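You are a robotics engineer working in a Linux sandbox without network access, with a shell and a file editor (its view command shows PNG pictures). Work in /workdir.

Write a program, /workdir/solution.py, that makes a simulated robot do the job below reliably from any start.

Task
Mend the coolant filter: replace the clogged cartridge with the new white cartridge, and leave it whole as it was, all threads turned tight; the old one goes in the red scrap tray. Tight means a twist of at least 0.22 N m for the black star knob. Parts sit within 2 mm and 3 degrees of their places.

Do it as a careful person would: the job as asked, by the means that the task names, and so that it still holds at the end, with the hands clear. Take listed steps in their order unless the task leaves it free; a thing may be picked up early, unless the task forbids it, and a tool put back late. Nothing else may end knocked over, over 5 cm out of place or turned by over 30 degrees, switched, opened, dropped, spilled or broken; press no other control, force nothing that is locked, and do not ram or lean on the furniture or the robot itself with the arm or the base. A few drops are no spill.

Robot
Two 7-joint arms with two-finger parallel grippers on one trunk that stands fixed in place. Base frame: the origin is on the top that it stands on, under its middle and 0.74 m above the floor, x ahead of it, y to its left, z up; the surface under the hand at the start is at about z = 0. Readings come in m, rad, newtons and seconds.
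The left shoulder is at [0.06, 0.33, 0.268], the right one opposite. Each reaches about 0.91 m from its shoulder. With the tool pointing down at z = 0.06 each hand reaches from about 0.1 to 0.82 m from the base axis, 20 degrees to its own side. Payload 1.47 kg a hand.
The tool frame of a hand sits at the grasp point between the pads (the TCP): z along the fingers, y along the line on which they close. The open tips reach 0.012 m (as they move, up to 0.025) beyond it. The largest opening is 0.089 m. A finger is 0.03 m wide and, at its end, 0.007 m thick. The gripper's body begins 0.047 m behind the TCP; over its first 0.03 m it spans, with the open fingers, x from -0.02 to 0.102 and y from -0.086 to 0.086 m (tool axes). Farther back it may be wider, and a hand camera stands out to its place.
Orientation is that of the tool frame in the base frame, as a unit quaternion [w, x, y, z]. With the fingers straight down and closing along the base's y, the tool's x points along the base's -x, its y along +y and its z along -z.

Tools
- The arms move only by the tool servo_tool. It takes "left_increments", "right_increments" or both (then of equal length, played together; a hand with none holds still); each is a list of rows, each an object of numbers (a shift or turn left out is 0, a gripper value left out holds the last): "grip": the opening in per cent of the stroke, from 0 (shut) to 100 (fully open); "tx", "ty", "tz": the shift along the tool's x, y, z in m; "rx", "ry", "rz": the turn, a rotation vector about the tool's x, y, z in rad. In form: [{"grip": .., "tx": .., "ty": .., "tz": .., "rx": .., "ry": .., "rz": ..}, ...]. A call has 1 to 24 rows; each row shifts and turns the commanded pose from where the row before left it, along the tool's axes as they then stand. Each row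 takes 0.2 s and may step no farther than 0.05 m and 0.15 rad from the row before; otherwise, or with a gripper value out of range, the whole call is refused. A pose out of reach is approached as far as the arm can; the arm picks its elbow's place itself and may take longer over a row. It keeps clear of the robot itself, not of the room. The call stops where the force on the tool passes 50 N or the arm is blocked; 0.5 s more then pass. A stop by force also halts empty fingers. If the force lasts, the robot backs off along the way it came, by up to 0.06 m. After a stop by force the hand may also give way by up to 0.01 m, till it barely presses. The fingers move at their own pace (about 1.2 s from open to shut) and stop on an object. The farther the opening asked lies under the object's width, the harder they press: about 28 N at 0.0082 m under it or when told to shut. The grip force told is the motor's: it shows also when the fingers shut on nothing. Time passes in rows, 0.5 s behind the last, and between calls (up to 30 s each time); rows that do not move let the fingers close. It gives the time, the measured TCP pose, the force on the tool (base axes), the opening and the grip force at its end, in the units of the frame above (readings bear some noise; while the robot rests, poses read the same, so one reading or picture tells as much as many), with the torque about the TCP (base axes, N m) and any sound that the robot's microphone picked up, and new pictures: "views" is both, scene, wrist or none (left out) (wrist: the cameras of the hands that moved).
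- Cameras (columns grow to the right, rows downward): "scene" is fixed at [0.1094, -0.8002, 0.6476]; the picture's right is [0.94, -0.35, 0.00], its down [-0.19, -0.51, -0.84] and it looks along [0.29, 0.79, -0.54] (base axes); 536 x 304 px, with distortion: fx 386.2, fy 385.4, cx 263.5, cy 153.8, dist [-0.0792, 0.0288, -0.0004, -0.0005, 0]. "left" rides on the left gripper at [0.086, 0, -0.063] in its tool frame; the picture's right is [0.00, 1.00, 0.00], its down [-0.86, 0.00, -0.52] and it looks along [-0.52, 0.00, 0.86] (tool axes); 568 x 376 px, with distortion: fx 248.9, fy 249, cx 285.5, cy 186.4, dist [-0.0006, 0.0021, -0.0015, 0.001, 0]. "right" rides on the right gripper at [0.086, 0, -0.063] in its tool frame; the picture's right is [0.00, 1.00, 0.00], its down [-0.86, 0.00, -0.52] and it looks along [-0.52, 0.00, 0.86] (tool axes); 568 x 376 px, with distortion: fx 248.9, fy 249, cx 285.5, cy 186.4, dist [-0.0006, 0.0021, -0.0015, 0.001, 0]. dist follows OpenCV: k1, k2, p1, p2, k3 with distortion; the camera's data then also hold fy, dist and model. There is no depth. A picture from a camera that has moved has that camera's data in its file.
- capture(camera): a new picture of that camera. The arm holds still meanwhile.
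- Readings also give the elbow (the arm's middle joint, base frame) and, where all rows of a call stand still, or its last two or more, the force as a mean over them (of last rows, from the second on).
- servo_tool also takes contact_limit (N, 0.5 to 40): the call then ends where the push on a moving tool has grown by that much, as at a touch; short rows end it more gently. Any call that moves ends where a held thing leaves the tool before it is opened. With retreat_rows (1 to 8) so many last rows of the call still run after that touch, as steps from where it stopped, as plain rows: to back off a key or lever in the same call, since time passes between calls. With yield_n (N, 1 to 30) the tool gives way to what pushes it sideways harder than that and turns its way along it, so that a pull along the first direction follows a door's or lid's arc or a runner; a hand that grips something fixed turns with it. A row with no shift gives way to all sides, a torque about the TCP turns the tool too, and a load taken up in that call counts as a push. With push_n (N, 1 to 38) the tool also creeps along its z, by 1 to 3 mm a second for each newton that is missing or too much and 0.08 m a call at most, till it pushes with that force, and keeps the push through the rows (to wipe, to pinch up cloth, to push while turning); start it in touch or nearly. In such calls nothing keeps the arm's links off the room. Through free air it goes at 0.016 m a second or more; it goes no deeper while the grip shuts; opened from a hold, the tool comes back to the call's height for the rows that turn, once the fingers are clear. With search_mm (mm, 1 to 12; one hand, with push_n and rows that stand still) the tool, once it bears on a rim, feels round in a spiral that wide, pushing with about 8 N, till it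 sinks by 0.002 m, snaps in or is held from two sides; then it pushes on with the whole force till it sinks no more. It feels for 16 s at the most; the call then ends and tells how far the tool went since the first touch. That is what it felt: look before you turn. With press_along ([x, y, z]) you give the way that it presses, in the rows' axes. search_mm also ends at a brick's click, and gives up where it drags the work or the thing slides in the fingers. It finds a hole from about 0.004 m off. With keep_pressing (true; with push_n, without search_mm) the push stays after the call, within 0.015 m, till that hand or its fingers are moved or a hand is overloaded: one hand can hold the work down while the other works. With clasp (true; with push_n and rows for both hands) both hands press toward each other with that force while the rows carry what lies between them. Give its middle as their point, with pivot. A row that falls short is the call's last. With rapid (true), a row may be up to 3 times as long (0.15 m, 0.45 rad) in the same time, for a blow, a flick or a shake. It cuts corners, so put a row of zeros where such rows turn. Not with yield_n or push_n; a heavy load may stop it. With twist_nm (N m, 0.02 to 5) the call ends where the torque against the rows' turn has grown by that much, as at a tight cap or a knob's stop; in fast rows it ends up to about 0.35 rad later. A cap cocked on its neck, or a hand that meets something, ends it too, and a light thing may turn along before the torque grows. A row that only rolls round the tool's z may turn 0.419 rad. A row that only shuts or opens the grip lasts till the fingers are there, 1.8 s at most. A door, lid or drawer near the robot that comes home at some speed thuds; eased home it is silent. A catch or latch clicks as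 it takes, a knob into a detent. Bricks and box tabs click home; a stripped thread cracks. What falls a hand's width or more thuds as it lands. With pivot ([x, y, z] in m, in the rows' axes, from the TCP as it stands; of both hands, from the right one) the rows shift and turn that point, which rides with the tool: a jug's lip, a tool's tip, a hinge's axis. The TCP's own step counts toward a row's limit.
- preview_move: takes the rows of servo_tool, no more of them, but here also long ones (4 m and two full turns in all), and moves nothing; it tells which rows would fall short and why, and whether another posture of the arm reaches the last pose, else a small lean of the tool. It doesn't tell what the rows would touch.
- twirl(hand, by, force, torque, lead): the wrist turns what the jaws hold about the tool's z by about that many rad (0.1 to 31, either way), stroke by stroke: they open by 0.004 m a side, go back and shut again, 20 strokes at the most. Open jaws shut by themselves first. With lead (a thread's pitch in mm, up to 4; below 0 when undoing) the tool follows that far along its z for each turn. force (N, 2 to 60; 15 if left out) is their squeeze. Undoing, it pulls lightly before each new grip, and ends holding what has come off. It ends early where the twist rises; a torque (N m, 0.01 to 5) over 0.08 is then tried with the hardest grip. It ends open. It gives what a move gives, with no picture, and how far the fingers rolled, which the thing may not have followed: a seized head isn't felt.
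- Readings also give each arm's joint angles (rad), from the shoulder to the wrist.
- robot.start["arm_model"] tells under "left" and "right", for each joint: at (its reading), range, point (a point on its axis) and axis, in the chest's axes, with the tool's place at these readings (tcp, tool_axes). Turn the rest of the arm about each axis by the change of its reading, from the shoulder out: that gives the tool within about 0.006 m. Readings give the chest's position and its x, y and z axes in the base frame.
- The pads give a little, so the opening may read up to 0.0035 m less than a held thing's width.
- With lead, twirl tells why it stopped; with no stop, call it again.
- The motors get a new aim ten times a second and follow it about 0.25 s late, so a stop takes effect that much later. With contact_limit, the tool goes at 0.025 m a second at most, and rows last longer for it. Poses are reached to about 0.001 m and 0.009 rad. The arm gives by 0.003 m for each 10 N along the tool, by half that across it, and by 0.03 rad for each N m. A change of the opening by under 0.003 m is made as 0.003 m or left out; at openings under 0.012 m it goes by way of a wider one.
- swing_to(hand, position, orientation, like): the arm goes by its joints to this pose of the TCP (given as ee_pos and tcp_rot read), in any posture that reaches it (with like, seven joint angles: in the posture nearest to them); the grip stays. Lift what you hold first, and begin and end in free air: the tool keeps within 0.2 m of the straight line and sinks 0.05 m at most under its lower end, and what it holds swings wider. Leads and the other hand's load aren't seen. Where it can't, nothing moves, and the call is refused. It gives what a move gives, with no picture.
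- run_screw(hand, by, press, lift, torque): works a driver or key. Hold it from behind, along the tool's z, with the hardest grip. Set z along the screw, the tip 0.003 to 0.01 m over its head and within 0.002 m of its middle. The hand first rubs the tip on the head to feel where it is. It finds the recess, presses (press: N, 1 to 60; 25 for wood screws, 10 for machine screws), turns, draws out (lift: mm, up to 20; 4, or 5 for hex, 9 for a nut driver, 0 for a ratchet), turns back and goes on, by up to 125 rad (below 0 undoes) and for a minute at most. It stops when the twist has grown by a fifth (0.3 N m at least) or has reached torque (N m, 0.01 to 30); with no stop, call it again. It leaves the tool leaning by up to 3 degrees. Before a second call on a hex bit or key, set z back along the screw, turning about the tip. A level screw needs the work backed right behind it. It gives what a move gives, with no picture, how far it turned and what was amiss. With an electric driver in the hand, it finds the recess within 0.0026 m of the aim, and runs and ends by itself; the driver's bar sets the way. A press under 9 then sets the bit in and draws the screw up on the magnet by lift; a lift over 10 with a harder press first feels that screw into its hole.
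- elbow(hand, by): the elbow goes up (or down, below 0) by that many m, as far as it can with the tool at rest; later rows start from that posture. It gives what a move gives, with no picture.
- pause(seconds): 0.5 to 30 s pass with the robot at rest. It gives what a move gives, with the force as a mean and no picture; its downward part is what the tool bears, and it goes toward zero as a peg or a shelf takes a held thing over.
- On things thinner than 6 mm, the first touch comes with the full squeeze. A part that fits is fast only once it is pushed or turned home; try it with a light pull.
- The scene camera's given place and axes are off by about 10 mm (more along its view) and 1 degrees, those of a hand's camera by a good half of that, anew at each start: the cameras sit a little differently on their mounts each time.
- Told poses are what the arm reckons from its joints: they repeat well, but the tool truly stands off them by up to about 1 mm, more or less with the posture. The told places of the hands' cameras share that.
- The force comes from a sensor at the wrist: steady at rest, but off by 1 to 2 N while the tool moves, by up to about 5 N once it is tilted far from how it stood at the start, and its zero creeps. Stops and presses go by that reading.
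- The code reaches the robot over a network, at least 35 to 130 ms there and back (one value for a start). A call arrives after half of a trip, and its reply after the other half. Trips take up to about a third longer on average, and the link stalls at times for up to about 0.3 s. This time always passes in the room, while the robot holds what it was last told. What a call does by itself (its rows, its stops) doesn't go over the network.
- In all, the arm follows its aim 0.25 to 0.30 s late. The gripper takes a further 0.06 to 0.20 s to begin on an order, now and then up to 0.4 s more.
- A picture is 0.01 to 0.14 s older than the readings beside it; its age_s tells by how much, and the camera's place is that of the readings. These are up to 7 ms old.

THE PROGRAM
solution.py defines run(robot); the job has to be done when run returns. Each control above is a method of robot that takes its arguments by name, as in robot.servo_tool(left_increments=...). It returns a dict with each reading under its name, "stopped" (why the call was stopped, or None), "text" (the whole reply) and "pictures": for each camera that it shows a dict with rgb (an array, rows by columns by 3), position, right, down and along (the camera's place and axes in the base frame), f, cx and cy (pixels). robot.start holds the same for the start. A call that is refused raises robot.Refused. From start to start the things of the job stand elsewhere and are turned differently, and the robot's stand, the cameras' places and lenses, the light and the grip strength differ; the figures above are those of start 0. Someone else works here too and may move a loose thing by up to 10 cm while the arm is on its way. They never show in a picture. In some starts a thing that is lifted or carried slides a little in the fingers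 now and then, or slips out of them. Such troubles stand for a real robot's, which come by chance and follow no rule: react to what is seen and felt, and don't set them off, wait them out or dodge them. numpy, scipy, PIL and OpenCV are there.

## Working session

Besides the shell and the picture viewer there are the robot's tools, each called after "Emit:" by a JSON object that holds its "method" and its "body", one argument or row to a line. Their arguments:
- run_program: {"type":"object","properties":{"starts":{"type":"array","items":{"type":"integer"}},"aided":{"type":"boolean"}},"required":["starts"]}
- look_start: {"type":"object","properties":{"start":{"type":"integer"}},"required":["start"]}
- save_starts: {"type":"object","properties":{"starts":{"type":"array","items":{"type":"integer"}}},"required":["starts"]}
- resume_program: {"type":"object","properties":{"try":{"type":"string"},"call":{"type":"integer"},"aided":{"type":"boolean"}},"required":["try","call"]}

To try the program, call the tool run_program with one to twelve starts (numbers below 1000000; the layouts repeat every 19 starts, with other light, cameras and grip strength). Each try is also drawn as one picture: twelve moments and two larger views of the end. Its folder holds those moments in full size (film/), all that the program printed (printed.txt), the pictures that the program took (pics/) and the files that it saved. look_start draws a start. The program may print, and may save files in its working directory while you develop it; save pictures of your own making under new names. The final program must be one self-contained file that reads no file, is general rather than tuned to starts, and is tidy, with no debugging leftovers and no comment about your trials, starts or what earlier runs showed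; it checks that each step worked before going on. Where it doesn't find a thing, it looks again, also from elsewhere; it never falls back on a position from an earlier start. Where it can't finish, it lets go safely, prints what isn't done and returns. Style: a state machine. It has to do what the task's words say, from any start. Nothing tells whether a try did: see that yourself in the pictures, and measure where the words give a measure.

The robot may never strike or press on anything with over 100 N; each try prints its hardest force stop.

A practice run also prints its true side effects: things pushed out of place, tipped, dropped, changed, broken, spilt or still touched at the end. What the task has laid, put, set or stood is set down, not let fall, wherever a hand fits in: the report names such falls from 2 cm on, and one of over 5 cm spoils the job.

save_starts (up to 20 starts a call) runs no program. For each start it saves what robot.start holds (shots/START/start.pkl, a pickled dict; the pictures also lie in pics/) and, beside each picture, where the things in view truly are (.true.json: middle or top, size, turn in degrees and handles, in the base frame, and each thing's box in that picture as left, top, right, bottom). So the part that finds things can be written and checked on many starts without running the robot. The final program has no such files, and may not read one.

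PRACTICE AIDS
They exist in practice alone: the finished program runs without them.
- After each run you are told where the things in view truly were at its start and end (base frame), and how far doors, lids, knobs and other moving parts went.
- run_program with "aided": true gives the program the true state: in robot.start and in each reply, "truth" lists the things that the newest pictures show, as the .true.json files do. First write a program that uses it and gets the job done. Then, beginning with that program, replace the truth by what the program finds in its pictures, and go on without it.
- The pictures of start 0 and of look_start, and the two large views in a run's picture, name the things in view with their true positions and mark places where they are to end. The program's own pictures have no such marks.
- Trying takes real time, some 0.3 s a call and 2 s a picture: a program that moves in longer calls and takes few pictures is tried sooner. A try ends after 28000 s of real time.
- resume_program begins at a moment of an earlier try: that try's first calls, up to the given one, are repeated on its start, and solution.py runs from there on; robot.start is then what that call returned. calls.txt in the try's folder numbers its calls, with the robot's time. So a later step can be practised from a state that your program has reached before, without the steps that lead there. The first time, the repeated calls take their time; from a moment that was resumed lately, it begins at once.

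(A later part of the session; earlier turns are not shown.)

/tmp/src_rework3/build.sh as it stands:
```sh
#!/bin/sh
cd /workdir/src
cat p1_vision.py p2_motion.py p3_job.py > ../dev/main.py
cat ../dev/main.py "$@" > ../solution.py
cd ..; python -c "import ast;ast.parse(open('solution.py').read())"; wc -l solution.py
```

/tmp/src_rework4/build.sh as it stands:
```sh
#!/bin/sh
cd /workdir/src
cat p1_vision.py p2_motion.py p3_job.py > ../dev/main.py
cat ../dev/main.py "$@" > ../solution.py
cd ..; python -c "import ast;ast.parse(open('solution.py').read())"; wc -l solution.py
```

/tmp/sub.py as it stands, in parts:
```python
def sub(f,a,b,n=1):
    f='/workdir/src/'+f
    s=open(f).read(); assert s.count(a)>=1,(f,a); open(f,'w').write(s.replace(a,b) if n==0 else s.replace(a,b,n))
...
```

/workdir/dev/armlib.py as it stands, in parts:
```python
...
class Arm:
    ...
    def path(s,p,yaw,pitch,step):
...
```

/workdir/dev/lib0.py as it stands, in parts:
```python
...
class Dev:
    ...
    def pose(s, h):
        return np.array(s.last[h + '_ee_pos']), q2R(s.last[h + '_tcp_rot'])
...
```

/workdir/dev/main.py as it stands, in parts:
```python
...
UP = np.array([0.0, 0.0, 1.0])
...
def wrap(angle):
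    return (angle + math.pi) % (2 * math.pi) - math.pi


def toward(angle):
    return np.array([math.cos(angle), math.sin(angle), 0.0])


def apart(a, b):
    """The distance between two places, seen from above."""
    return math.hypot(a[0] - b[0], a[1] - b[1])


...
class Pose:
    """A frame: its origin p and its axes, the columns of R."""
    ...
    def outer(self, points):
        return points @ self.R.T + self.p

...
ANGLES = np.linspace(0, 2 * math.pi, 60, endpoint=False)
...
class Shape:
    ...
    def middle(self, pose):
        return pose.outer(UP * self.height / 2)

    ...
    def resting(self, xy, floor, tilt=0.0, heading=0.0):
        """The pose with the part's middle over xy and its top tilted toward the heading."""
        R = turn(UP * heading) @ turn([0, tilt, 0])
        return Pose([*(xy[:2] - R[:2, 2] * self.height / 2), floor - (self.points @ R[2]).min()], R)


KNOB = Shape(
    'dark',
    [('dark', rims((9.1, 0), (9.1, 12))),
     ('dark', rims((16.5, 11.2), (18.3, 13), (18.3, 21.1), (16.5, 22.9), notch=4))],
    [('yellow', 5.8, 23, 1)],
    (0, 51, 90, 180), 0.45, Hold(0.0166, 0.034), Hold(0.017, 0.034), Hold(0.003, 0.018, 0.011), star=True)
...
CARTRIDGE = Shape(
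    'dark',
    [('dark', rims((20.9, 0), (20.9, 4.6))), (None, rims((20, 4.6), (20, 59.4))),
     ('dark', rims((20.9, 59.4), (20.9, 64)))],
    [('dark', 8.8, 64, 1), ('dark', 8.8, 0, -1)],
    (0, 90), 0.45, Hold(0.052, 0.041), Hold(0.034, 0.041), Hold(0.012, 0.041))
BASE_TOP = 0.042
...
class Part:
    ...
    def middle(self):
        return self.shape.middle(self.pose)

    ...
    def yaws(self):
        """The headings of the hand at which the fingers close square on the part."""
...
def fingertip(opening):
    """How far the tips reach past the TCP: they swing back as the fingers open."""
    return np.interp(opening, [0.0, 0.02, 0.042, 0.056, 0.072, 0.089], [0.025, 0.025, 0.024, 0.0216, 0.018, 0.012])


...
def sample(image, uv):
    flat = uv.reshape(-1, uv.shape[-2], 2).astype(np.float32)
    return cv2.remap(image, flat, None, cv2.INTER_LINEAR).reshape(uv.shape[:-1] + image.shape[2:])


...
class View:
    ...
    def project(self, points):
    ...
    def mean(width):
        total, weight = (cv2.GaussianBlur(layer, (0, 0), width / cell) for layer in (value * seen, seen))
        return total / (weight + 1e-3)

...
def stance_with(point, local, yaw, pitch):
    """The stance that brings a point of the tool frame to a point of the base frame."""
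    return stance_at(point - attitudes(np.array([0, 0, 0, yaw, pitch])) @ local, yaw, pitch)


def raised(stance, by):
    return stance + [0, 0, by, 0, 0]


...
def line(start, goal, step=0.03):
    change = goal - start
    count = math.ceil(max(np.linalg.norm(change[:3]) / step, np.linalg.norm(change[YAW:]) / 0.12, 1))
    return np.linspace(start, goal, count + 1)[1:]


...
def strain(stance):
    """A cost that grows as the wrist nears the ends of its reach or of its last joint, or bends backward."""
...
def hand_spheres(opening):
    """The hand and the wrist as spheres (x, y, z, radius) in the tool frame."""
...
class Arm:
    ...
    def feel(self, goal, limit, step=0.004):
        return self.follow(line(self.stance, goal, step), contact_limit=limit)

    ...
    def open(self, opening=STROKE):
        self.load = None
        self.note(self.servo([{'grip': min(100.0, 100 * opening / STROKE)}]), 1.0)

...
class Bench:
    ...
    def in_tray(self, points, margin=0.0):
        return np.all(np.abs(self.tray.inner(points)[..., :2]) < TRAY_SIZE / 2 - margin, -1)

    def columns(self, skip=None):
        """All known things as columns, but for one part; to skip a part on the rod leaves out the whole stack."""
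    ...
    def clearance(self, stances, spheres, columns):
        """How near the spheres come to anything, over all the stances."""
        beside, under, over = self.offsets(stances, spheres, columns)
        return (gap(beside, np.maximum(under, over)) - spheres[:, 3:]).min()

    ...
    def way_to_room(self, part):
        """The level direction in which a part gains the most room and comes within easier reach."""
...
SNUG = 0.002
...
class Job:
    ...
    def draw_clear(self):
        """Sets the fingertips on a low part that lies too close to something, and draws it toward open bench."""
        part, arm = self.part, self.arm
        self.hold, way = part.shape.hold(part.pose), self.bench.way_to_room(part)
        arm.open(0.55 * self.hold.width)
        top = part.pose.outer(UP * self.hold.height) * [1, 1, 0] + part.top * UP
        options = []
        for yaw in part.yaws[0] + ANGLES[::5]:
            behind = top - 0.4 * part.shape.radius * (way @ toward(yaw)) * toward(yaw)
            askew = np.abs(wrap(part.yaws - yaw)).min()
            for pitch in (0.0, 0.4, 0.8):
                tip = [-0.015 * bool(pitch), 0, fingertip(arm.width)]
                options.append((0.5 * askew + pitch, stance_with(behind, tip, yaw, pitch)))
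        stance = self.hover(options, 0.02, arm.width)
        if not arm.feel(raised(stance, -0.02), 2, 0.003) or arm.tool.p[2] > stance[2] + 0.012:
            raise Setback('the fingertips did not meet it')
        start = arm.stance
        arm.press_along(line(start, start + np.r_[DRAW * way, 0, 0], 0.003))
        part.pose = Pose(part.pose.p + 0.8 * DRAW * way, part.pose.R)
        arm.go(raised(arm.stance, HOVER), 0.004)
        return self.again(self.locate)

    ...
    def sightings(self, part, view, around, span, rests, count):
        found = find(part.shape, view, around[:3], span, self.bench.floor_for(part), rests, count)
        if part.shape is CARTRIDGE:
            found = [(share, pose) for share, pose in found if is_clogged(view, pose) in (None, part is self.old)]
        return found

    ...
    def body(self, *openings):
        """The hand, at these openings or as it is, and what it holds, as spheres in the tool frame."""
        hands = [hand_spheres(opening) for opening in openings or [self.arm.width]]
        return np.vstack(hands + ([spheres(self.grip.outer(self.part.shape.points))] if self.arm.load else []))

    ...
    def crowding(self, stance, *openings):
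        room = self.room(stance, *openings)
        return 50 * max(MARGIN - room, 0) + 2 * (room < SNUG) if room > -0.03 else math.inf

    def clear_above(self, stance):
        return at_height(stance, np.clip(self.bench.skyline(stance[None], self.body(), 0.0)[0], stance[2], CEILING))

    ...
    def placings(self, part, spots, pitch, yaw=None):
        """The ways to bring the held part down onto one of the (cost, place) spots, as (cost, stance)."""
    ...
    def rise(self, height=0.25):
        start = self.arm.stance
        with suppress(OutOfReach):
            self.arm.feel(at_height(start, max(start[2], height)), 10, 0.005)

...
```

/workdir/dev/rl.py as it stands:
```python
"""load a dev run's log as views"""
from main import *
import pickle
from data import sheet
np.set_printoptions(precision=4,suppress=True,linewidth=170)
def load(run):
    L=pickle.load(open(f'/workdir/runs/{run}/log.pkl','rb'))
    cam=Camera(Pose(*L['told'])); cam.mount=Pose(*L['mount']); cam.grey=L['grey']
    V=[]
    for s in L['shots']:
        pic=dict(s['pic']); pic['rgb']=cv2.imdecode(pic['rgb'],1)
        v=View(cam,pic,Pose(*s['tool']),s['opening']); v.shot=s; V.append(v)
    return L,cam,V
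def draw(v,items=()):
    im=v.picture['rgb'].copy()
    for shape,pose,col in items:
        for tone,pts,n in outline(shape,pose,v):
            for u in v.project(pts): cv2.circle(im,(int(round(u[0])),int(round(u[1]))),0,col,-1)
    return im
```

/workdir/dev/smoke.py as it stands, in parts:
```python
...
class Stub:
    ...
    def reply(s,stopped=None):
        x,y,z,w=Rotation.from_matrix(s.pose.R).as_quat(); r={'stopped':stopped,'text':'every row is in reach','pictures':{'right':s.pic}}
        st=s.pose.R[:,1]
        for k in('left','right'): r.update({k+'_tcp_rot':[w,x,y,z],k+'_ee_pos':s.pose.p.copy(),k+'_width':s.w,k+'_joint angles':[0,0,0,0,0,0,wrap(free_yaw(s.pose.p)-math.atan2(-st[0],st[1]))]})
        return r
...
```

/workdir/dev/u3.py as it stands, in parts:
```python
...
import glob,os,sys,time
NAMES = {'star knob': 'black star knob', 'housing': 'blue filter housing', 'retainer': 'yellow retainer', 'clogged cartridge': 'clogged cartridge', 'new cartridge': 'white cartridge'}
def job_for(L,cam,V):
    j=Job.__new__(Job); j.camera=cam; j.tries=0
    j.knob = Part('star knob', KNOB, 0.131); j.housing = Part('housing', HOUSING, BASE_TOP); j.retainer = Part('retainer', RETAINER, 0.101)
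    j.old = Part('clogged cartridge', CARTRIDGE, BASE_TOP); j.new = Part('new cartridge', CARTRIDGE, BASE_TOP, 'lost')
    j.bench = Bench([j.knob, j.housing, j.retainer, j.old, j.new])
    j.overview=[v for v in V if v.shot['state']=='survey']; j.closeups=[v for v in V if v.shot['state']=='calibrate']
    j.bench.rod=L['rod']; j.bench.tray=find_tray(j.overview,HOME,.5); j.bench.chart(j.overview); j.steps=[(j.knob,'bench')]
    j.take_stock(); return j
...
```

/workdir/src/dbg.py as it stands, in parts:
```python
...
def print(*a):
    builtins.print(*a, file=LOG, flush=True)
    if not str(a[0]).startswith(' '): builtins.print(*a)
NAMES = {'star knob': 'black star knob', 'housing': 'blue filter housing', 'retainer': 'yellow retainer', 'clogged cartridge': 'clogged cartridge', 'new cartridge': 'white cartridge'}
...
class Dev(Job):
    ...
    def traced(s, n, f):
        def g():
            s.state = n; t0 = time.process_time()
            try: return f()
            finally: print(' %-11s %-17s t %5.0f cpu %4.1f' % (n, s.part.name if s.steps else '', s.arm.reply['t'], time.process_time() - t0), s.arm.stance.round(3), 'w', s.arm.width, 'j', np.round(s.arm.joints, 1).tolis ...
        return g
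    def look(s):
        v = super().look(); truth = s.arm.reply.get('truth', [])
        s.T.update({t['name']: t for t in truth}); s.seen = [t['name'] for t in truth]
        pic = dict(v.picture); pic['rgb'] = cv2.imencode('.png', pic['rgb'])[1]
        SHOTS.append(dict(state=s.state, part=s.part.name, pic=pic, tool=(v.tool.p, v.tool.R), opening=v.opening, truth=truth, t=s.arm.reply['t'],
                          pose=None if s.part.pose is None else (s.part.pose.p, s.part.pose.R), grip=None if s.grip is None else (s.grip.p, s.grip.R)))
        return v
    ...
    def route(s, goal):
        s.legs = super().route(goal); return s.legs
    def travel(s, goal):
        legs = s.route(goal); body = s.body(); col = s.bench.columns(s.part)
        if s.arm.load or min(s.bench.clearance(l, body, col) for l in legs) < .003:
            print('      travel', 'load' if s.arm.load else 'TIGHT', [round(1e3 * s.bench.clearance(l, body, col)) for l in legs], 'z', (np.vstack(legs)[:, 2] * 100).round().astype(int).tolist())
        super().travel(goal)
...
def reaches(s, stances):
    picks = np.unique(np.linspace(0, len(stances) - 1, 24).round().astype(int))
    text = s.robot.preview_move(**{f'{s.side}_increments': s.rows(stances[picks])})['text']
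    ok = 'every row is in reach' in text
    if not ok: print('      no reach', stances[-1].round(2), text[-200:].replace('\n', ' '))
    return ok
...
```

```bash
cd /workdir/dev; cat > w7.py <<'E'
from u3 import *
rng=np.random.default_rng(1)
def opts(j,part,pitches,extra,w):
    hold,way=part.shape.hold(part.pose),j.bench.way_to_room(part)
    width=0.55*hold.width
    top = part.pose.outer(UP * hold.height) * [1, 1, 0] + part.top * UP
    options=[]; body=hand_spheres(width); wrist=body[body[:,2]<-0.01]; col=j.bench.columns(part)
    for yaw in part.yaws[0] + ANGLES[::5]:
        behind = top - 0.4 * part.shape.radius * (way @ toward(yaw)) * toward(yaw)
        askew = np.abs(wrap(part.yaws - yaw)).min()
        for pitch in pitches:
            tip = [-0.015 * np.sign(pitch), 0, fingertip(width)]
            st=stance_with(behind, tip, yaw, pitch); up=j.bench.clearance(st[None],wrist,col)
            options.append((0.5 * askew + w*abs(pitch)+extra*(up<SNUG), st,askew,up))
    sc=sorted(((c+j.crowding(st,width)+strain(st),j.room(st,width),st,a,up) for c,st,a,up in options),key=lambda e:e[0])
    return sc[0]
res={}
for run in ['034_start254','024_start61','034_start258']:
    L,cam,V=load(run); j=job_for(L,cam,V); j.arm=type('A',(),dict(load=None))
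    j.old.place='tray'; j.old.pose=CARTRIDGE.resting(j.bench.tray.p,0.004); j.new.place='rod'; j.new.pose=Pose(j.bench.rod+BASE_TOP*UP)
    part=j.knob; j.steps=[(part,'rod')]
    for k in range(20):
        a=rng.uniform(0,6.28); d=rng.uniform(.058,.072); rest=rng.choice([51,90,180,0])
        part.place='bench'; part.pose=KNOB.resting(j.bench.rod+d*toward(a),0,math.radians(rest),rng.uniform(0,6.28))
        out=[]
        for name,p,e in (('old',(0,.4,.8),0),('new',(0,.4,.8),2),('new2',(0,-.4,.4,.8),2)):
            c,room,st,askew,up=opts(j,part,p,e,1); res.setdefault(name,[]).append((up,askew)); out.append('%s %3.0f/%3.0f p %4.1f a %.1f s %.1f'%(name,room*1e3,up*1e3,st[4],askew,strain(st)))
        if k<8: print(run,rest,'%.3f'%d,' | '.join(out))
for n,r in res.items(): r=np.array(r); print(n,np.mean(r[:,0]<0),np.mean(r[:,0]<-.005),np.mean(r[:,1]>.6))
E
python w7.py
```

```text
034_start254 51 0.071 old  -6/ -4 p  0.0 a 0.5 s 0.0 | new -10/  2 p  0.4 a 0.5 s 0.1 | new2  -7/ 15 p -0.4 a 0.0 s 0.0
034_start254 51 0.064 old -14/-14 p  0.0 a 0.0 s 0.0 | new  -8/ 17 p  0.8 a 0.0 s 0.1 | new2 -11/ 13 p -0.4 a 0.0 s 0.0
034_start254 51 0.066 old -12/-12 p  0.0 a 0.0 s 0.0 | new  -9/ 14 p  0.8 a 0.0 s 0.2 | new2 -11/ 10 p -0.4 a 0.5 s 0.0
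034_start254 51 0.063 old -16/-16 p  0.0 a 0.0 s 0.0 | new -10/ 10 p  0.8 a 0.0 s 0.1 | new2 -10/ 10 p  0.8 a 0.0 s 0.1
034_start254 0 0.064 old -13/-13 p  0.0 a 0.1 s 0.0 | new  -7/ 13 p  0.8 a 0.1 s 0.1 | new2 -13/  8 p -0.4 a 0.0 s 0.0
034_start254 51 0.062 old -15/-15 p  0.0 a 0.0 s 0.0 | new -10/ 16 p  0.8 a 0.0 s 0.1 | new2 -11/  7 p -0.4 a 0.0 s 0.0
034_start254 51 0.065 old -16/-16 p  0.0 a 0.0 s 0.0 | new -10/ 15 p  0.8 a 0.5 s 0.1 | new2 -11/  6 p -0.4 a 0.5 s 0.0
034_start254 0 0.066 old  -9/ -8 p  0.0 a 0.1 s 0.1 | new  -7/ 14 p  0.8 a 0.0 s 0.0 | new2  -7/ 14 p  0.8 a 0.0 s 0.0
024_start61 90 0.065 old -16/-16 p  0.0 a 0.0 s 0.0 | new  -8/  3 p  0.4 a 0.5 s 0.1 | new2  -8/  3 p -0.4 a 0.5 s 0.0
024_start61 0 0.058 old -15/-10 p  0.0 a 0.1 s 0.0 | new -14/  3 p  0.8 a 0.2 s 0.0 | new2 -14/  3 p  0.8 a 0.2 s 0.0
024_start61 90 0.070 old -11/-11 p  0.0 a 0.0 s 0.0 | new  -6/  5 p  0.4 a 0.5 s 0.0 | new2  -6/  5 p  0.4 a 0.5 s 0.0
024_start61 0 0.069 old  -7/ -6 p  0.0 a 0.0 s 0.0 | new  -8/  3 p  0.4 a 0.2 s 0.1 | new2  -8/  3 p -0.4 a 0.2 s 0.1
024_start61 0 0.059 old -19/-17 p  0.0 a 0.0 s 0.0 | new  -8/  9 p  0.8 a 0.2 s 0.0 | new2 -13/  8 p -0.4 a 0.2 s 0.1
024_start61 0 0.062 old -15/-15 p  0.0 a 0.0 s 0.1 | new  -7/ 11 p  0.8 a 0.2 s 0.1 | new2 -13/  7 p -0.4 a 0.1 s 0.0
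024_start61 180 0.064 old  -9/ -7 p  0.0 a 0.1 s 0.0 | new -13/  3 p  0.4 a 0.1 s 0.1 | new2 -13/  3 p -0.4 a 0.0 s 0.0
024_start61 51 0.059 old -12/-11 p  0.0 a 0.5 s 0.0 | new -11/  2 p  0.4 a 0.5 s 0.1 | new2 -11/  3 p -0.4 a 0.5 s 0.1
034_start258 180 0.065 old -10/-10 p  0.0 a 0.0 s 0.0 | new  -7/  5 p  0.8 a 0.0 s 0.1 | new2 -13/  8 p -0.4 a 0.1 s 0.1
034_start258 51 0.069 old -10/-10 p  0.0 a 0.0 s 0.0 | new  -4/ 10 p  0.8 a 0.0 s 0.2 | new2  -4/ 10 p  0.8 a 0.0 s 0.2
034_start258 0 0.065 old -10/ -6 p  0.0 a 0.2 s 0.1 | new  -7/ 15 p  0.8 a 0.2 s 0.0 | new2 -13/  7 p -0.4 a 0.1 s 0.1
034_start258 51 0.062 old -14/-14 p  0.0 a 0.0 s 0.0 | new -10/ 11 p  0.8 a 0.0 s 0.1 | new2 -11/  6 p -0.4 a 0.0 s 0.0
034_start258 180 0.068 old  -7/ -6 p  0.0 a 0.1 s 0.0 | new  -3/  4 p  0.8 a 0.1 s 0.1 | new2 -13/  8 p -0.4 a 0.0 s 0.0
034_start258 51 0.070 old   3/ 12 p  0.8 a 0.5 s 0.1 | new   3/ 12 p  0.8 a 0.5 s 0.1 | new2   3/ 12 p  0.8 a 0.5 s 0.1
034_start258 0 0.067 old  -9/ -5 p  0.0 a 0.1 s 0.1 | new  -9/  3 p  0.8 a 0.3 s 0.3 | new2  -9/  3 p  0.8 a 0.3 s 0.3
034_start258 180 0.064 old -10/ -8 p  0.0 a 0.1 s 0.1 | new  -7/ 13 p  0.8 a 0.1 s 0.1 | new2 -13/  9 p -0.4 a 0.0 s 0.0
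old 0.8666666666666667 0.75 0.05
new 0.0 0.0 0.1
new2 0.0 0.0 0.1
```

```bash
cd /workdir/dev; ls ../runs | cut -c1-3 | uniq -c | tr '\n' ' '; nproc; cat > w8.py <<'E'
from u3 import *
from multiprocessing import Pool
def work(run):
    out=[]
    try:
        L,cam,V=load(run)
        idx=[i for i,v in enumerate(V) if v.shot['part']=='star knob' and v.shot['state'] in('search',)]
        if not idx: return out
        j=job_for(L,cam,V); part=j.knob; part.place='lost'
        for i in idx[:9]:
            v=V[i]; t=[t for t in v.shot['truth'] if t['name']=='black star knob']
            for s,p in j.sightings(part,v,v.tool.p,.3,KNOB.rests,20):
                if s<.45: continue
                m=KNOB.middle(p); pts=m+.6*(p.outer(KNOB.points)-m)
                rgb=np.median(sample(v.rgb,v.project(pts)),0)
                true=bool(t) and apart(t[0]['centre'],m)<.012
                out.append((run,i,true,s,rgb,j.bench.in_tray(m,-.02),m))
    except Exception as e: print(run,repr(e))
    return out
runs=sorted(os.path.basename(r) for r in glob.glob('/workdir/runs/03[1-4]_start*'))
with Pool(2) as P: R=sum(P.map(work,runs,1),[])
pickle.dump(R,open('/tmp/w8.pkl','wb'))
for true in(True,False):
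    X=[r for r in R if r[2]==true]; mx=np.array([r[4].max() for r in X]); print(true,len(X),np.percentile(mx,[0,5,25,50,75,95,99,100]))
E
timeout 570 python w8.py
```

```text
      1 002       1 003       1 004       1 005       1 006       1 007       1 008       6 009      12 010       1 011       1 012       1 013       1 014       2 015       4 016       2 017       4 018      12 019      12 020      12 021      12 022       4 023       2 024       4 025       4 026      12 027       1 028      12 029      12 030      12 031       6 032      12 033      12 034 2
True 744 [0.177  0.2726 0.3148 0.3838 0.5289 0.7827 0.8952 0.9525]
False 7485 [0.     0.1847 0.3085 0.4094 0.5663 0.9233 1.3088 2.0036]
```

```bash
cd /workdir/dev; python - <<'E'
import pickle, numpy as np
R=pickle.load(open('/tmp/w8.pkl','rb'))
red=lambda c:(c[0]>2*max(c[1],c[2])) and c[0]>.2
for true in(True,False):
    for tray in (True,False):
        X=[r for r in R if r[2]==true and r[5]==tray]
        for th in(.45,.6):
            Y=[r for r in X if r[3]>th]
            print('true',true,'tray',tray,th,len(Y),'red',sum(red(r[4]) for r in Y))
print([(r[0],r[1],r[4].round(2)) for r in R if r[2] and r[5]][:20])
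E
```

```text
true True tray True 0.45 0 red 0
true True tray True 0.6 0 red 0
true True tray False 0.45 744 red 0
true True tray False 0.6 323 red 0
true False tray True 0.45 1357 red 470
true False tray True 0.6 65 red 16
true False tray False 0.45 6128 red 0
true False tray False 0.6 743 red 0
[]
```

```bash
cd /workdir; python - <<'E'
exec(open('/tmp/sub.py').read())
sub(J,"""        part, arm = self.part, self.arm
        self.hold, way = part.shape.hold(part.pose), self.bench.way_to_room(part)
        arm.open(0.55 * self.hold.width)
        top = part.pose.outer(UP * self.hold.height) * [1, 1, 0] + part.top * UP
        options = []
""","""        part, arm, bench = self.part, self.arm, self.bench
        self.hold, hold, way = None, part.shape.hold(part.pose), bench.way_to_room(part)
        arm.open(0.55 * hold.width)
        top = part.pose.outer(UP * hold.height) * [1, 1, 0] + part.top * UP
        behind_tips, columns = self.body()[self.body()[:, 2] < -0.01], bench.columns(part)
        options = []
""")
sub(J,"""            behind = top - 0.4 * part.shape.radius * (way @ toward(yaw)) * toward(yaw)
""","""            place = top - 0.4 * part.shape.radius * (way @ toward(yaw)) * toward(yaw)
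""")
sub(J,"""            for pitch in (0.0, 0.4, 0.8):
                tip = [-0.015 * bool(pitch), 0, fingertip(arm.width)]
                options.append((0.5 * askew + pitch, stance_with(behind, tip, yaw, pitch)))
""","""            for pitch in (0.0, -0.4, 0.4, 0.8):
                stance = stance_with(place, [-0.015 * np.sign(pitch), 0, fingertip(arm.width)], yaw, pitch)
                cramped = bench.clearance(stance[None], behind_tips, columns) < SNUG
                options.append((0.5 * askew + abs(pitch) + 2 * cramped, stance))
""")
E
cat > src/x_wedge.py <<'E'

class Trial(Dev):
    """sets the knob down right beside the filter's base, again and again"""
    def __init__(s, robot):
        super().__init__(robot)
        s.rng = np.random.default_rng(int(robot.start['pictures']['right']['rgb'].astype(np.int64).sum()))
        s.steps = [(s.knob, 'bench')] * 6 + [(s.knob, 'rod')]
        s.planted = set(); plain = s.lift
        def lift():
            nxt = plain()
            if len(s.steps) not in s.planted and s.goal == 'bench':
                s.planted.add(len(s.steps)); return s.traced('plant', s.plant)
            return nxt
        s.lift = lift
    def again(s, state):
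        return super().again(state) if s.arm.reply['t'] < 2000 else s.give_up
    def plant(s):
        part, bench, arm = s.part, s.bench, s.arm
        for _ in range(200):
            a = s.rng.uniform(0, 6.28); place = bench.rod + s.rng.uniform(.06, .068) * toward(a)
            pitch = s.rng.choice([-0.45, 0.6, 0.9, 1.13]); yaw = a + (math.pi if pitch < 0 else 0) + s.rng.uniform(-.7, .7)
            st = s.placings(part, [(0.0, place)], pitch, yaw)[0][1]
            body = s.body(); up = bench.clearance(line(raised(st, .14), st, .02), body[body[:, 2] < -0.015], bench.columns(part))
            above = s.clear_above(raised(st, .03))
            if strain(st) < .4 and up > 0.0 and arm.reaches(np.vstack(s.route(above) + [st])): break
        s.travel(above); arm.feel(st, 3, 0.004)
        part.place, part.pose = 'bench', arm.tool @ s.grip
        arm.open(s.hold.width + 0.008); s.rise(); arm.open(); s.look(); t = s.T[NAMES[part.name]]
        print('PLANT', len(s.steps), 't', round(arm.reply['t']), 'd %.3f' % apart(t['centre'], bench.rod), 'z', t['centre'][2], 'tilt', t['tilt'])
        part.place = 'lost'; part.missed_at = []
        return s.search
E
src/build.sh dbg.py x_wedge.py; cd dev; python smoke.py
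```

```text
1770 solution.py
star knob 0 grasp pitch 0.0 release 0.0 -> rest 0 0 hover cpu 0.1
star knob 51 grasp pitch 0.26 release 0.89 -> rest 0 0 hover cpu 0.0
star knob 90 grasp pitch 0.26 release 1.13 -> rest 0 0 hover cpu 0.0
star knob 180 grasp pitch -0.5 release 1.07 -> rest 90 90 hover cpu 0.2
housing 0 grasp pitch 0.0 release 0.0 -> rest 0 0 hover cpu 0.1
housing 90 grasp pitch 0.26 release 0.0 -> rest 90 90 hover cpu 0.0
housing 180 grasp pitch -0.5 release 1.07 -> rest 90 90 hover cpu 0.2
retainer 0 grasp pitch 0.0 release 0.0 -> rest 0 0 hover cpu 0.1
retainer 121 grasp pitch 0.26 release 1.13 -> rest 0 0 hover cpu 0.0
retainer 180 grasp pitch 0.0 release 1.03 -> rest 121 121 hover cpu 0.2
clogged cartridge 0 grasp pitch 0.0 release 0.0 -> rest 0 0 hover cpu 0.1
clogged cartridge 90 grasp pitch 0.0 release 1.13 -> rest 0 0 hover cpu 0.0
```

Emit:
{"method": "run_program", "body": {
  "starts": [266,267,268,269,270,271],
  "aided": true
}}

```text
start 266: the program ran to its end; ended at 2014 s after 686 calls; force stops 0; side effects: none; picture: runs/035_start266/film.png
truly, at the start (base frame, m): white cartridge middle [0.13, -0.182, 0.032], turned -103.0 degrees; blue filter housing middle [0.21, -0.05, 0.087], turned -90.0 degrees; black star knob middle [0.21, -0.05, 0.143], turned -90.0 degrees; scrap top [0.309, 0.129, 0.004], turned -104.0 degrees; red scrap tray middle [0.309, 0.129, 0.018], turned -104.0 degrees; leaflet middle [0.578, -0.14, 0.133], turned -86.0 degrees
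truly, at the end (base frame, m): white cartridge middle [0.13, -0.182, 0.032], turned -103.0 degrees; blue filter housing middle [0.21, -0.05, 0.087], turned -90.0 degrees; black star knob middle [0.281, -0.069, 0.014], turned 68.0 degrees; scrap top [0.309, 0.129, 0.004], turned -104.0 degrees; leaflet middle [0.578, -0.14, 0.133], turned -86.0 degrees; red scrap tray middle [0.309, 0.129, 0.018], turned -104.0 degrees
PLANT 7 t 335 d 0.076 z 0.017 tilt 92
star knob: it is not where it was expected
star knob: the fingers met something on the way down
star knob: it slipped out of the fingers
PLANT 6 t 875 d 0.062 z 0.014 tilt 50
star knob: the fingertips did not meet it
star knob: it is not where it was expected
star knob: the fingers met something on the way down
star knob: the fingers met something on the way down
star knob: the fingers met something on the way down
star knob: the fingers met something on the way down
Not done: star knob off the filter, star knob off the filter, star knob off the filter, star knob off the filter, star knob off the filter, star knob onto the filter, knob tightened.

start 267: the program ran to its end; ended at 2259 s after 653 calls; force stops 0; side effects: none; picture: runs/035_start267/film.png
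truly, at the start (base frame, m): white cartridge middle [0.084, 0.04, 0.032], turned -68.0 degrees; blue filter housing middle [0.21, 0.0, 0.087], turned -90.0 degrees; black star knob middle [0.21, 0.0, 0.143], turned -90.0 degrees; scrap top [0.294, 0.18, 0.004], turned -75.0 degrees; leaflet middle [0.514, -0.098, 0.133], turned -95.0 degrees; red scrap tray middle [0.294, 0.18, 0.018], turned -75.0 degrees
truly, at the end (base frame, m): white cartridge middle [0.084, 0.04, 0.032], turned -68.0 degrees; blue filter housing middle [0.209, 0.0, 0.087], turned -90.0 degrees; black star knob middle [0.266, -0.022, 0.012], turned -18.0 degrees; scrap top [0.294, 0.18, 0.004], turned -75.0 degrees; red scrap tray middle [0.294, 0.18, 0.018], turned -75.0 degrees; leaflet middle [0.514, -0.098, 0.133], turned -95.0 degrees
PLANT 7 t 316 d 0.117 z 0.012 tilt 180
PLANT 6 t 468 d 0.061 z 0.012 tilt 0
star knob: the fingertips did not meet it
star knob: the fingertips did not meet it
star knob: the fingertips did not meet it
star knob: the fingers met something on the way down
star knob: there is no clear way to the place
star knob: the fingertips did not meet it
star knob: the fingertips did not meet it
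Not done: star knob off the filter, star knob off the filter, star knob off the filter, star knob off the filter, star knob off the filter, star knob onto the filter, knob tightened.

start 268: the program ran to its end; ended at 2313 s after 804 calls; force stops 0; side effects: none; picture: runs/035_start268/film.png
truly, at the start (base frame, m): white cartridge middle [0.26, -0.307, 0.032], turned -78.0 degrees; blue filter housing middle [0.26, -0.05, 0.087], turned -90.0 degrees; black star knob middle [0.26, -0.05, 0.143], turned -90.0 degrees; scrap top [0.245, 0.246, 0.004], turned -125.0 degrees; leaflet middle [0.552, -0.049, 0.133], turned -78.0 degrees; red scrap tray middle [0.245, 0.246, 0.018], turned -125.0 degrees
truly, at the end (base frame, m): white cartridge middle [0.26, -0.307, 0.032], turned -78.0 degrees; blue filter housing middle [0.26, -0.05, 0.087], turned -90.0 degrees; black star knob middle [0.287, -0.105, 0.02], turned -32.0 degrees; scrap top [0.245, 0.246, 0.004], turned -125.0 degrees; red scrap tray middle [0.245, 0.246, 0.018], turned -125.0 degrees
PLANT 7 t 333 d 0.109 z 0.012 tilt 180
PLANT 6 t 509 d 0.079 z 0.017 tilt 90
PLANT 5 t 679 d 0.071 z 0.017 tilt 90
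PLANT 4 t 911 d 0.115 z 0.012 tilt 180
PLANT 3 t 1064 d 0.105 z 0.012 tilt 180
PLANT 2 t 1215 d 0.061 z 0.02 tilt 0
star knob: it is not where it was expected
star knob: it is not where it was expected
star knob: there is no clear way to the place
star knob: it is not where it was expected
Not done: star knob off the filter, star knob onto the filter, knob tightened.

start 269: the program ran to its end; ended at 2260 s after 600 calls; force stops 0; side effects: none; picture: runs/035_start269/film.png
truly, at the start (base frame, m): white cartridge middle [0.152, -0.206, 0.032], turned -123.0 degrees; blue filter housing middle [0.26, -0.05, 0.087], turned -90.0 degrees; black star knob middle [0.26, -0.05, 0.143], turned -90.0 degrees; scrap top [0.158, 0.122, 0.004], turned -111.0 degrees; red scrap tray middle [0.158, 0.122, 0.018], turned -111.0 degrees; leaflet middle [0.605, -0.063, 0.133], turned -111.0 degrees
truly, at the end (base frame, m): white cartridge middle [0.152, -0.206, 0.032], turned -123.0 degrees; blue filter housing middle [0.26, -0.05, 0.087], turned -90.0 degrees; black star knob middle [0.29, 0.005, 0.02], turned 155.0 degrees; scrap top [0.175, 0.13, 0.004], turned -111.0 degrees; red scrap tray middle [0.175, 0.13, 0.018], turned -111.0 degrees
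PLANT 7 t 330 d 0.063 z 0.02 tilt 0
star knob: it is not where it was expected
star knob: it is not where it was expected
star knob: it is not where it was expected
star knob: there is no clear way to the place
star knob: it is not where it was expected
Not done: star knob off the filter, star knob off the filter, star knob off the filter, star knob off the filter, star knob off the filter, star knob off the filter, star knob onto the filter, knob tightened.

start 270: the program ran to its end; ended at 2064 s after 727 calls; force stops 0; side effects: none; picture: runs/035_start270/film.png
truly, at the start (base frame, m): white cartridge middle [0.22, -0.274, 0.032], turned -176.0 degrees; blue filter housing middle [0.26, -0.15, 0.087], turned -90.0 degrees; black star knob middle [0.26, -0.15, 0.143], turned -90.0 degrees; scrap top [0.306, 0.047, 0.004], turned -122.0 degrees; leaflet middle [0.549, -0.056, 0.133], turned -97.0 degrees; red scrap tray middle [0.306, 0.047, 0.018], turned -122.0 degrees
truly, at the end (base frame, m): white cartridge middle [0.22, -0.273, 0.032], turned -175.0 degrees; blue filter housing middle [0.26, -0.15, 0.087], turned -89.0 degrees; black star knob middle [0.146, -0.359, 0.014], turned -122.0 degrees; scrap top [0.306, 0.047, 0.004], turned -122.0 degrees
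PLANT 7 t 340 d 0.112 z 0.012 tilt 180
star knob: it is not where it was expected
star knob: it is not where it was expected
star knob: it is no longer between the fingers
star knob: it is not where it was expected
star knob: the fingertips did not meet it
star knob: it slipped out of the fingers
PLANT 6 t 1423 d 0.080 z 0.017 tilt 90
PLANT 5 t 1580 d 0.164 z 0.014 tilt 27
star knob: the fingers did not close on it as they should
star knob: there is no clear way to the place
star knob: there is no clear way to the place
star knob: there is no clear way to the place
star knob: there is no clear way to the place
star knob: there is no clear way to the place
Not done: star knob off the filter, star knob off the filter, star knob off the filter, star knob off the filter, star knob onto the filter, knob tightened.

start 271: the program ran to its end; ended at 2023 s after 553 calls; force stops 0; side effects: none; picture: runs/035_start271/film.png
truly, at the start (base frame, m): white cartridge middle [0.282, -0.161, 0.032], turned -173.0 degrees; blue filter housing middle [0.21, -0.15, 0.087], turned -90.0 degrees; black star knob middle [0.21, -0.15, 0.143], turned -90.0 degrees; scrap top [0.173, 0.123, 0.004], turned -124.0 degrees; leaflet middle [0.482, -0.187, 0.133], turned -71.0 degrees; ear defenders middle [0.62, -0.65, 0.041], turned -80.0 degrees
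truly, at the end (base frame, m): white cartridge middle [0.282, -0.161, 0.032], turned -173.0 degrees; blue filter housing middle [0.21, -0.15, 0.087], turned -90.0 degrees; black star knob middle [0.184, -0.095, 0.021], turned -144.0 degrees; scrap top [0.193, 0.13, 0.004], turned -124.0 degrees; red scrap tray middle [0.193, 0.13, 0.018], turned -124.0 degrees
PLANT 7 t 334 d 0.061 z 0.021 tilt 12
star knob: the arm fell short
star knob: it is not where it was expected
star knob: it is not where it was expected
star knob: it is not where it was expected
star knob: it is not where it was expected
star knob: the arm fell short
star knob: it is not where it was expected
star knob: it is not where it was expected
Not done: star knob off the filter, star knob off the filter, star knob off the filter, star knob off the filter, star knob off the filter, star knob off the filter, star knob onto the filter, knob tightened.
```

```bash
cd /workdir/runs; for n in 269 271 268; do echo == $n; grep -v travel 035_start$n/full.txt | awk '/PLANT/{c=0; buf=""} {buf=buf"\n"$0} END{print buf}' | grep -v "recover\|^ locate" | cut -c1-150 | head -24; done
```

```text
== 269

PLANT 7 t 330 d 0.063 z 0.02 tilt 0
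 plant       star knob         t   330 cpu  0.2 [ 0.298  0.01   0.249 -2.186 -0.447] w 0.0886 j [3.0, -0.8, -1.5, 1.7, -0.6, 1.9, 0.6]
    ranked 1.02 [ 0.131 -0.237  0.019] tilt 89.4 err [-159.1, -241.6, -1.5] true tilt 0
    on_rod #26 NONE true [0.29, 0.005, 0.02] tilt 0 
    ranked 1.16 [0.087 0.076 0.022] tilt 90.7 err [-203.3, 70.8, 2.2] true tilt 0
    ranked 1.16 [0.087 0.076 0.022] tilt 90.7 err [-203.3, 70.8, 2.2] true tilt 0
    ranked 1.16 [0.087 0.076 0.022] tilt 90.7 err [-203.3, 70.8, 2.2] true tilt 0
    ranked 1.16 [0.087 0.076 0.022] tilt 90.7 err [-203.3, 70.8, 2.2] true tilt 0
    ranked 1.16 [0.087 0.076 0.022] tilt 90.7 err [-203.3, 70.8, 2.2] true tilt 0
 search      star knob         t   612 cpu 602.2 [ 0.25  -0.62   0.26  -6.232  0.351] w 0.0886 j [-0.9, -0.3, 0.1, 2.2, -0.2, 1.4, 2.3]
      hover [ 0.083  0.067  0.036 -1.94   0.26 ] room -19
    spot #42 NONE true [0.29, 0.005, 0.02] tilt 0 
star knob: it is not where it was expected
      no reach [ 0.09  0.08  0.24 -3.84  0.35] right hand would fall short: row 10, 11, 12, 13, 14, 15, 16, 17 (row 10: the arm would meet the other a
    ranked 0.89 [0.229 0.168 0.022] tilt 89.8 err [-61.2, 163.2, 2.3] true tilt 0
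    on_rod #45 NONE true [0.29, 0.005, 0.02] tilt 0 
    ranked 1.01 [0.139 0.203 0.022] tilt 89.9 err [-151.3, 198.2, 2.3] true tilt 0
    ranked 1.01 [0.139 0.203 0.022] tilt 89.9 err [-151.3, 198.2, 2.3] true tilt 0
    ranked 1.01 [0.176 0.036 0.022] tilt 90.4 err [-113.6, 30.5, 2.2] true tilt 0
    ranked 1.01 [0.176 0.036 0.022] tilt 90.4 err [-113.6, 30.5, 2.2] true tilt 0
    ranked 1.01 [0.176 0.036 0.022] tilt 90.4 err [-113.6, 30.5, 2.2] true tilt 0
 search      star knob         t   922 cpu 515.4 [ 0.25  -0.62   0.26  -6.331  0.351] w 0.0886 j [-1.7, -0.3, 0.8, 2.2, -0.0, 1.4, 2.2]
      hover [ 0.172  0.046  0.037 -1.178 -0.5  ] room -10
== 271

PLANT 7 t 334 d 0.061 z 0.021 tilt 12
 plant       star knob         t   334 cpu  0.2 [ 0.175 -0.088  0.249 -0.957 -0.447] w 0.0884 j [2.3, -0.6, -0.7, 2.4, -0.6, 1.7, -0.4]
    ranked 1.10 [0.096 0.1   0.022] tilt 89.5 err [-87.6, 194.7, 1.3] true tilt 12
    on_rod #26 NONE true [0.184, -0.095, 0.021] tilt 12 
    ranked 1.23 [0.096 0.099 0.022] tilt 89.9 err [-87.9, 193.8, 1.3] true tilt 12
 search      star knob         t   408 cpu 74.8 [ 0.271 -0.1    0.38  -4.412  0.353] w 0.0884 j [1.0, -0.4, 0.1, 2.0, -0.2, 1.8, 2.3]
      no reach [ 0.09  0.11  0.04 -0.81 -0.26] right hand would fall short: row 21, 22, 23, 24 (row 21: the arm would meet the other arm; short by 0.0
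star knob: the arm fell short
 reset_posture star knob         t   460 cpu  0.0 [ 0.27  -0.1    0.38  -0.002  0.002] w 0.0597 j [0.9, -0.5, -0.1, 2.1, -0.0, 1.6, -2.3]
      no reach [ 0.1   0.1   0.24 -3.85  0.35] right hand would fall short: row 10, 11, 12, 13, 14, 15 (row 10: the arm would meet the other arm; shor
    ranked 1.01 [0.25  0.152 0.022] tilt 89.8 err [66.1, 246.6, 1.2] true tilt 12
    on_rod #32 NONE true [0.184, -0.095, 0.021] tilt 12 
    ranked 1.26 [0.097 0.096 0.022] tilt 90.1 err [-87.5, 191.4, 1.3] true tilt 12
 search      star knob         t   510 cpu 52.0 [ 0.27  -0.1    0.38  -4.514  0.351] w 0.0884 j [0.5, -0.4, 0.4, 1.9, -0.1, 1.8, 2.2]
      no reach [ 0.09  0.1   0.04 -1.11 -0.26] ow 20: the arm would meet the other arm; short by 0.034 m and 0.0 rad; no clear posture reaches the las
      hover [ 0.096  0.098  0.036 -1.113  0.26 ] room -12
    spot #36 NONE true [0.184, -0.095, 0.021] tilt 12 
star knob: it is not where it was expected
    ranked 1.07 [0.17  0.207 0.022] tilt 90.8 err [-13.7, 301.8, 1.2] true tilt 12
    on_rod #40 NONE true [0.184, -0.095, 0.021] tilt 12 
    ranked 1.07 [0.17  0.207 0.022] tilt 90.8 err [-13.7, 301.8, 1.2] true tilt 12
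    ranked 1.07 [0.17  0.207 0.022] tilt 90.8 err [-13.7, 301.8, 1.2] true tilt 12
    ranked 1.19 [0.168 0.204 0.022] tilt 89.9 err [-16.2, 298.7, 1.3] true tilt 12
== 268

PLANT 2 t 1215 d 0.061 z 0.02 tilt 0
 plant       star knob         t  1215 cpu  0.2 [ 0.297 -0.114  0.25  -4.09  -0.447] w 0.0887 j [0.2, -0.5, 0.2, 2.5, 0.6, 1.3, 1.1]
    ranked 0.99 [ 0.253 -0.338  0.018] tilt 90.1 err [-33.9, -233.1, -1.7] true tilt 0
    on_rod #97 NONE true [0.287, -0.105, 0.02] tilt 0 
    ranked 1.15 [ 0.248 -0.334  0.018] tilt 90.0 err [-38.8, -229.4, -1.7] true tilt 0
    ranked 0.95 [0.246 0.144 0.014] tilt 51.5 err [-41.1, 248.9, -5.6] true tilt 0
    ranked 1.07 [0.162 0.22  0.022] tilt 90.0 err [-125.5, 325.5, 2.3] true tilt 0
    ranked 1.07 [0.162 0.22  0.022] tilt 90.0 err [-125.5, 325.5, 2.3] true tilt 0
    ranked 1.07 [0.162 0.22  0.022] tilt 90.0 err [-125.5, 325.5, 2.3] true tilt 0
 search      star knob         t  1508 cpu 728.4 [ 0.25  -0.62   0.26  -6.231  0.35 ] w 0.0887 j [-1.3, -0.3, 0.4, 2.2, -0.2, 1.4, 2.2]
      hover [ 0.171  0.222  0.036 -2.971 -0.26 ] room -9
    spot #113 NONE true [0.287, -0.105, 0.02] tilt 0 
star knob: it is not where it was expected
    ranked 0.95 [0.326 0.273 0.022] tilt 90.3 err [38.9, 377.9, 2.2] true tilt 0
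    on_rod #117 NONE true [0.287, -0.105, 0.02] tilt 0 
    ranked 1.21 [ 0.256 -0.295  0.082] tilt 90.6 err [-31.4, -190.2, 62.4] true tilt 0
 search      star knob         t  1627 cpu 37.8 [ 0.27  -0.1    0.38  -4.511  0.349] w 0.0887 j [0.3, -0.4, 0.5, 2.0, -0.1, 1.8, 2.2]
      hover [ 0.25  -0.294  0.097 -3.32   0.   ] room 8
    spot #121 NONE true [0.287, -0.105, 0.02] tilt 0 
star knob: it is not where it was expected
    ranked 0.83 [ 0.294 -0.111  0.018] tilt 90.4 err [6.6, -6.4, -1.7] true tilt 0
    on_rod #125 NONE true [0.287, -0.105, 0.02] tilt 0 
    ranked 0.78 [ 0.294 -0.111  0.018] tilt 90.4 err [6.6, -6.4, -1.7] true tilt 0
```

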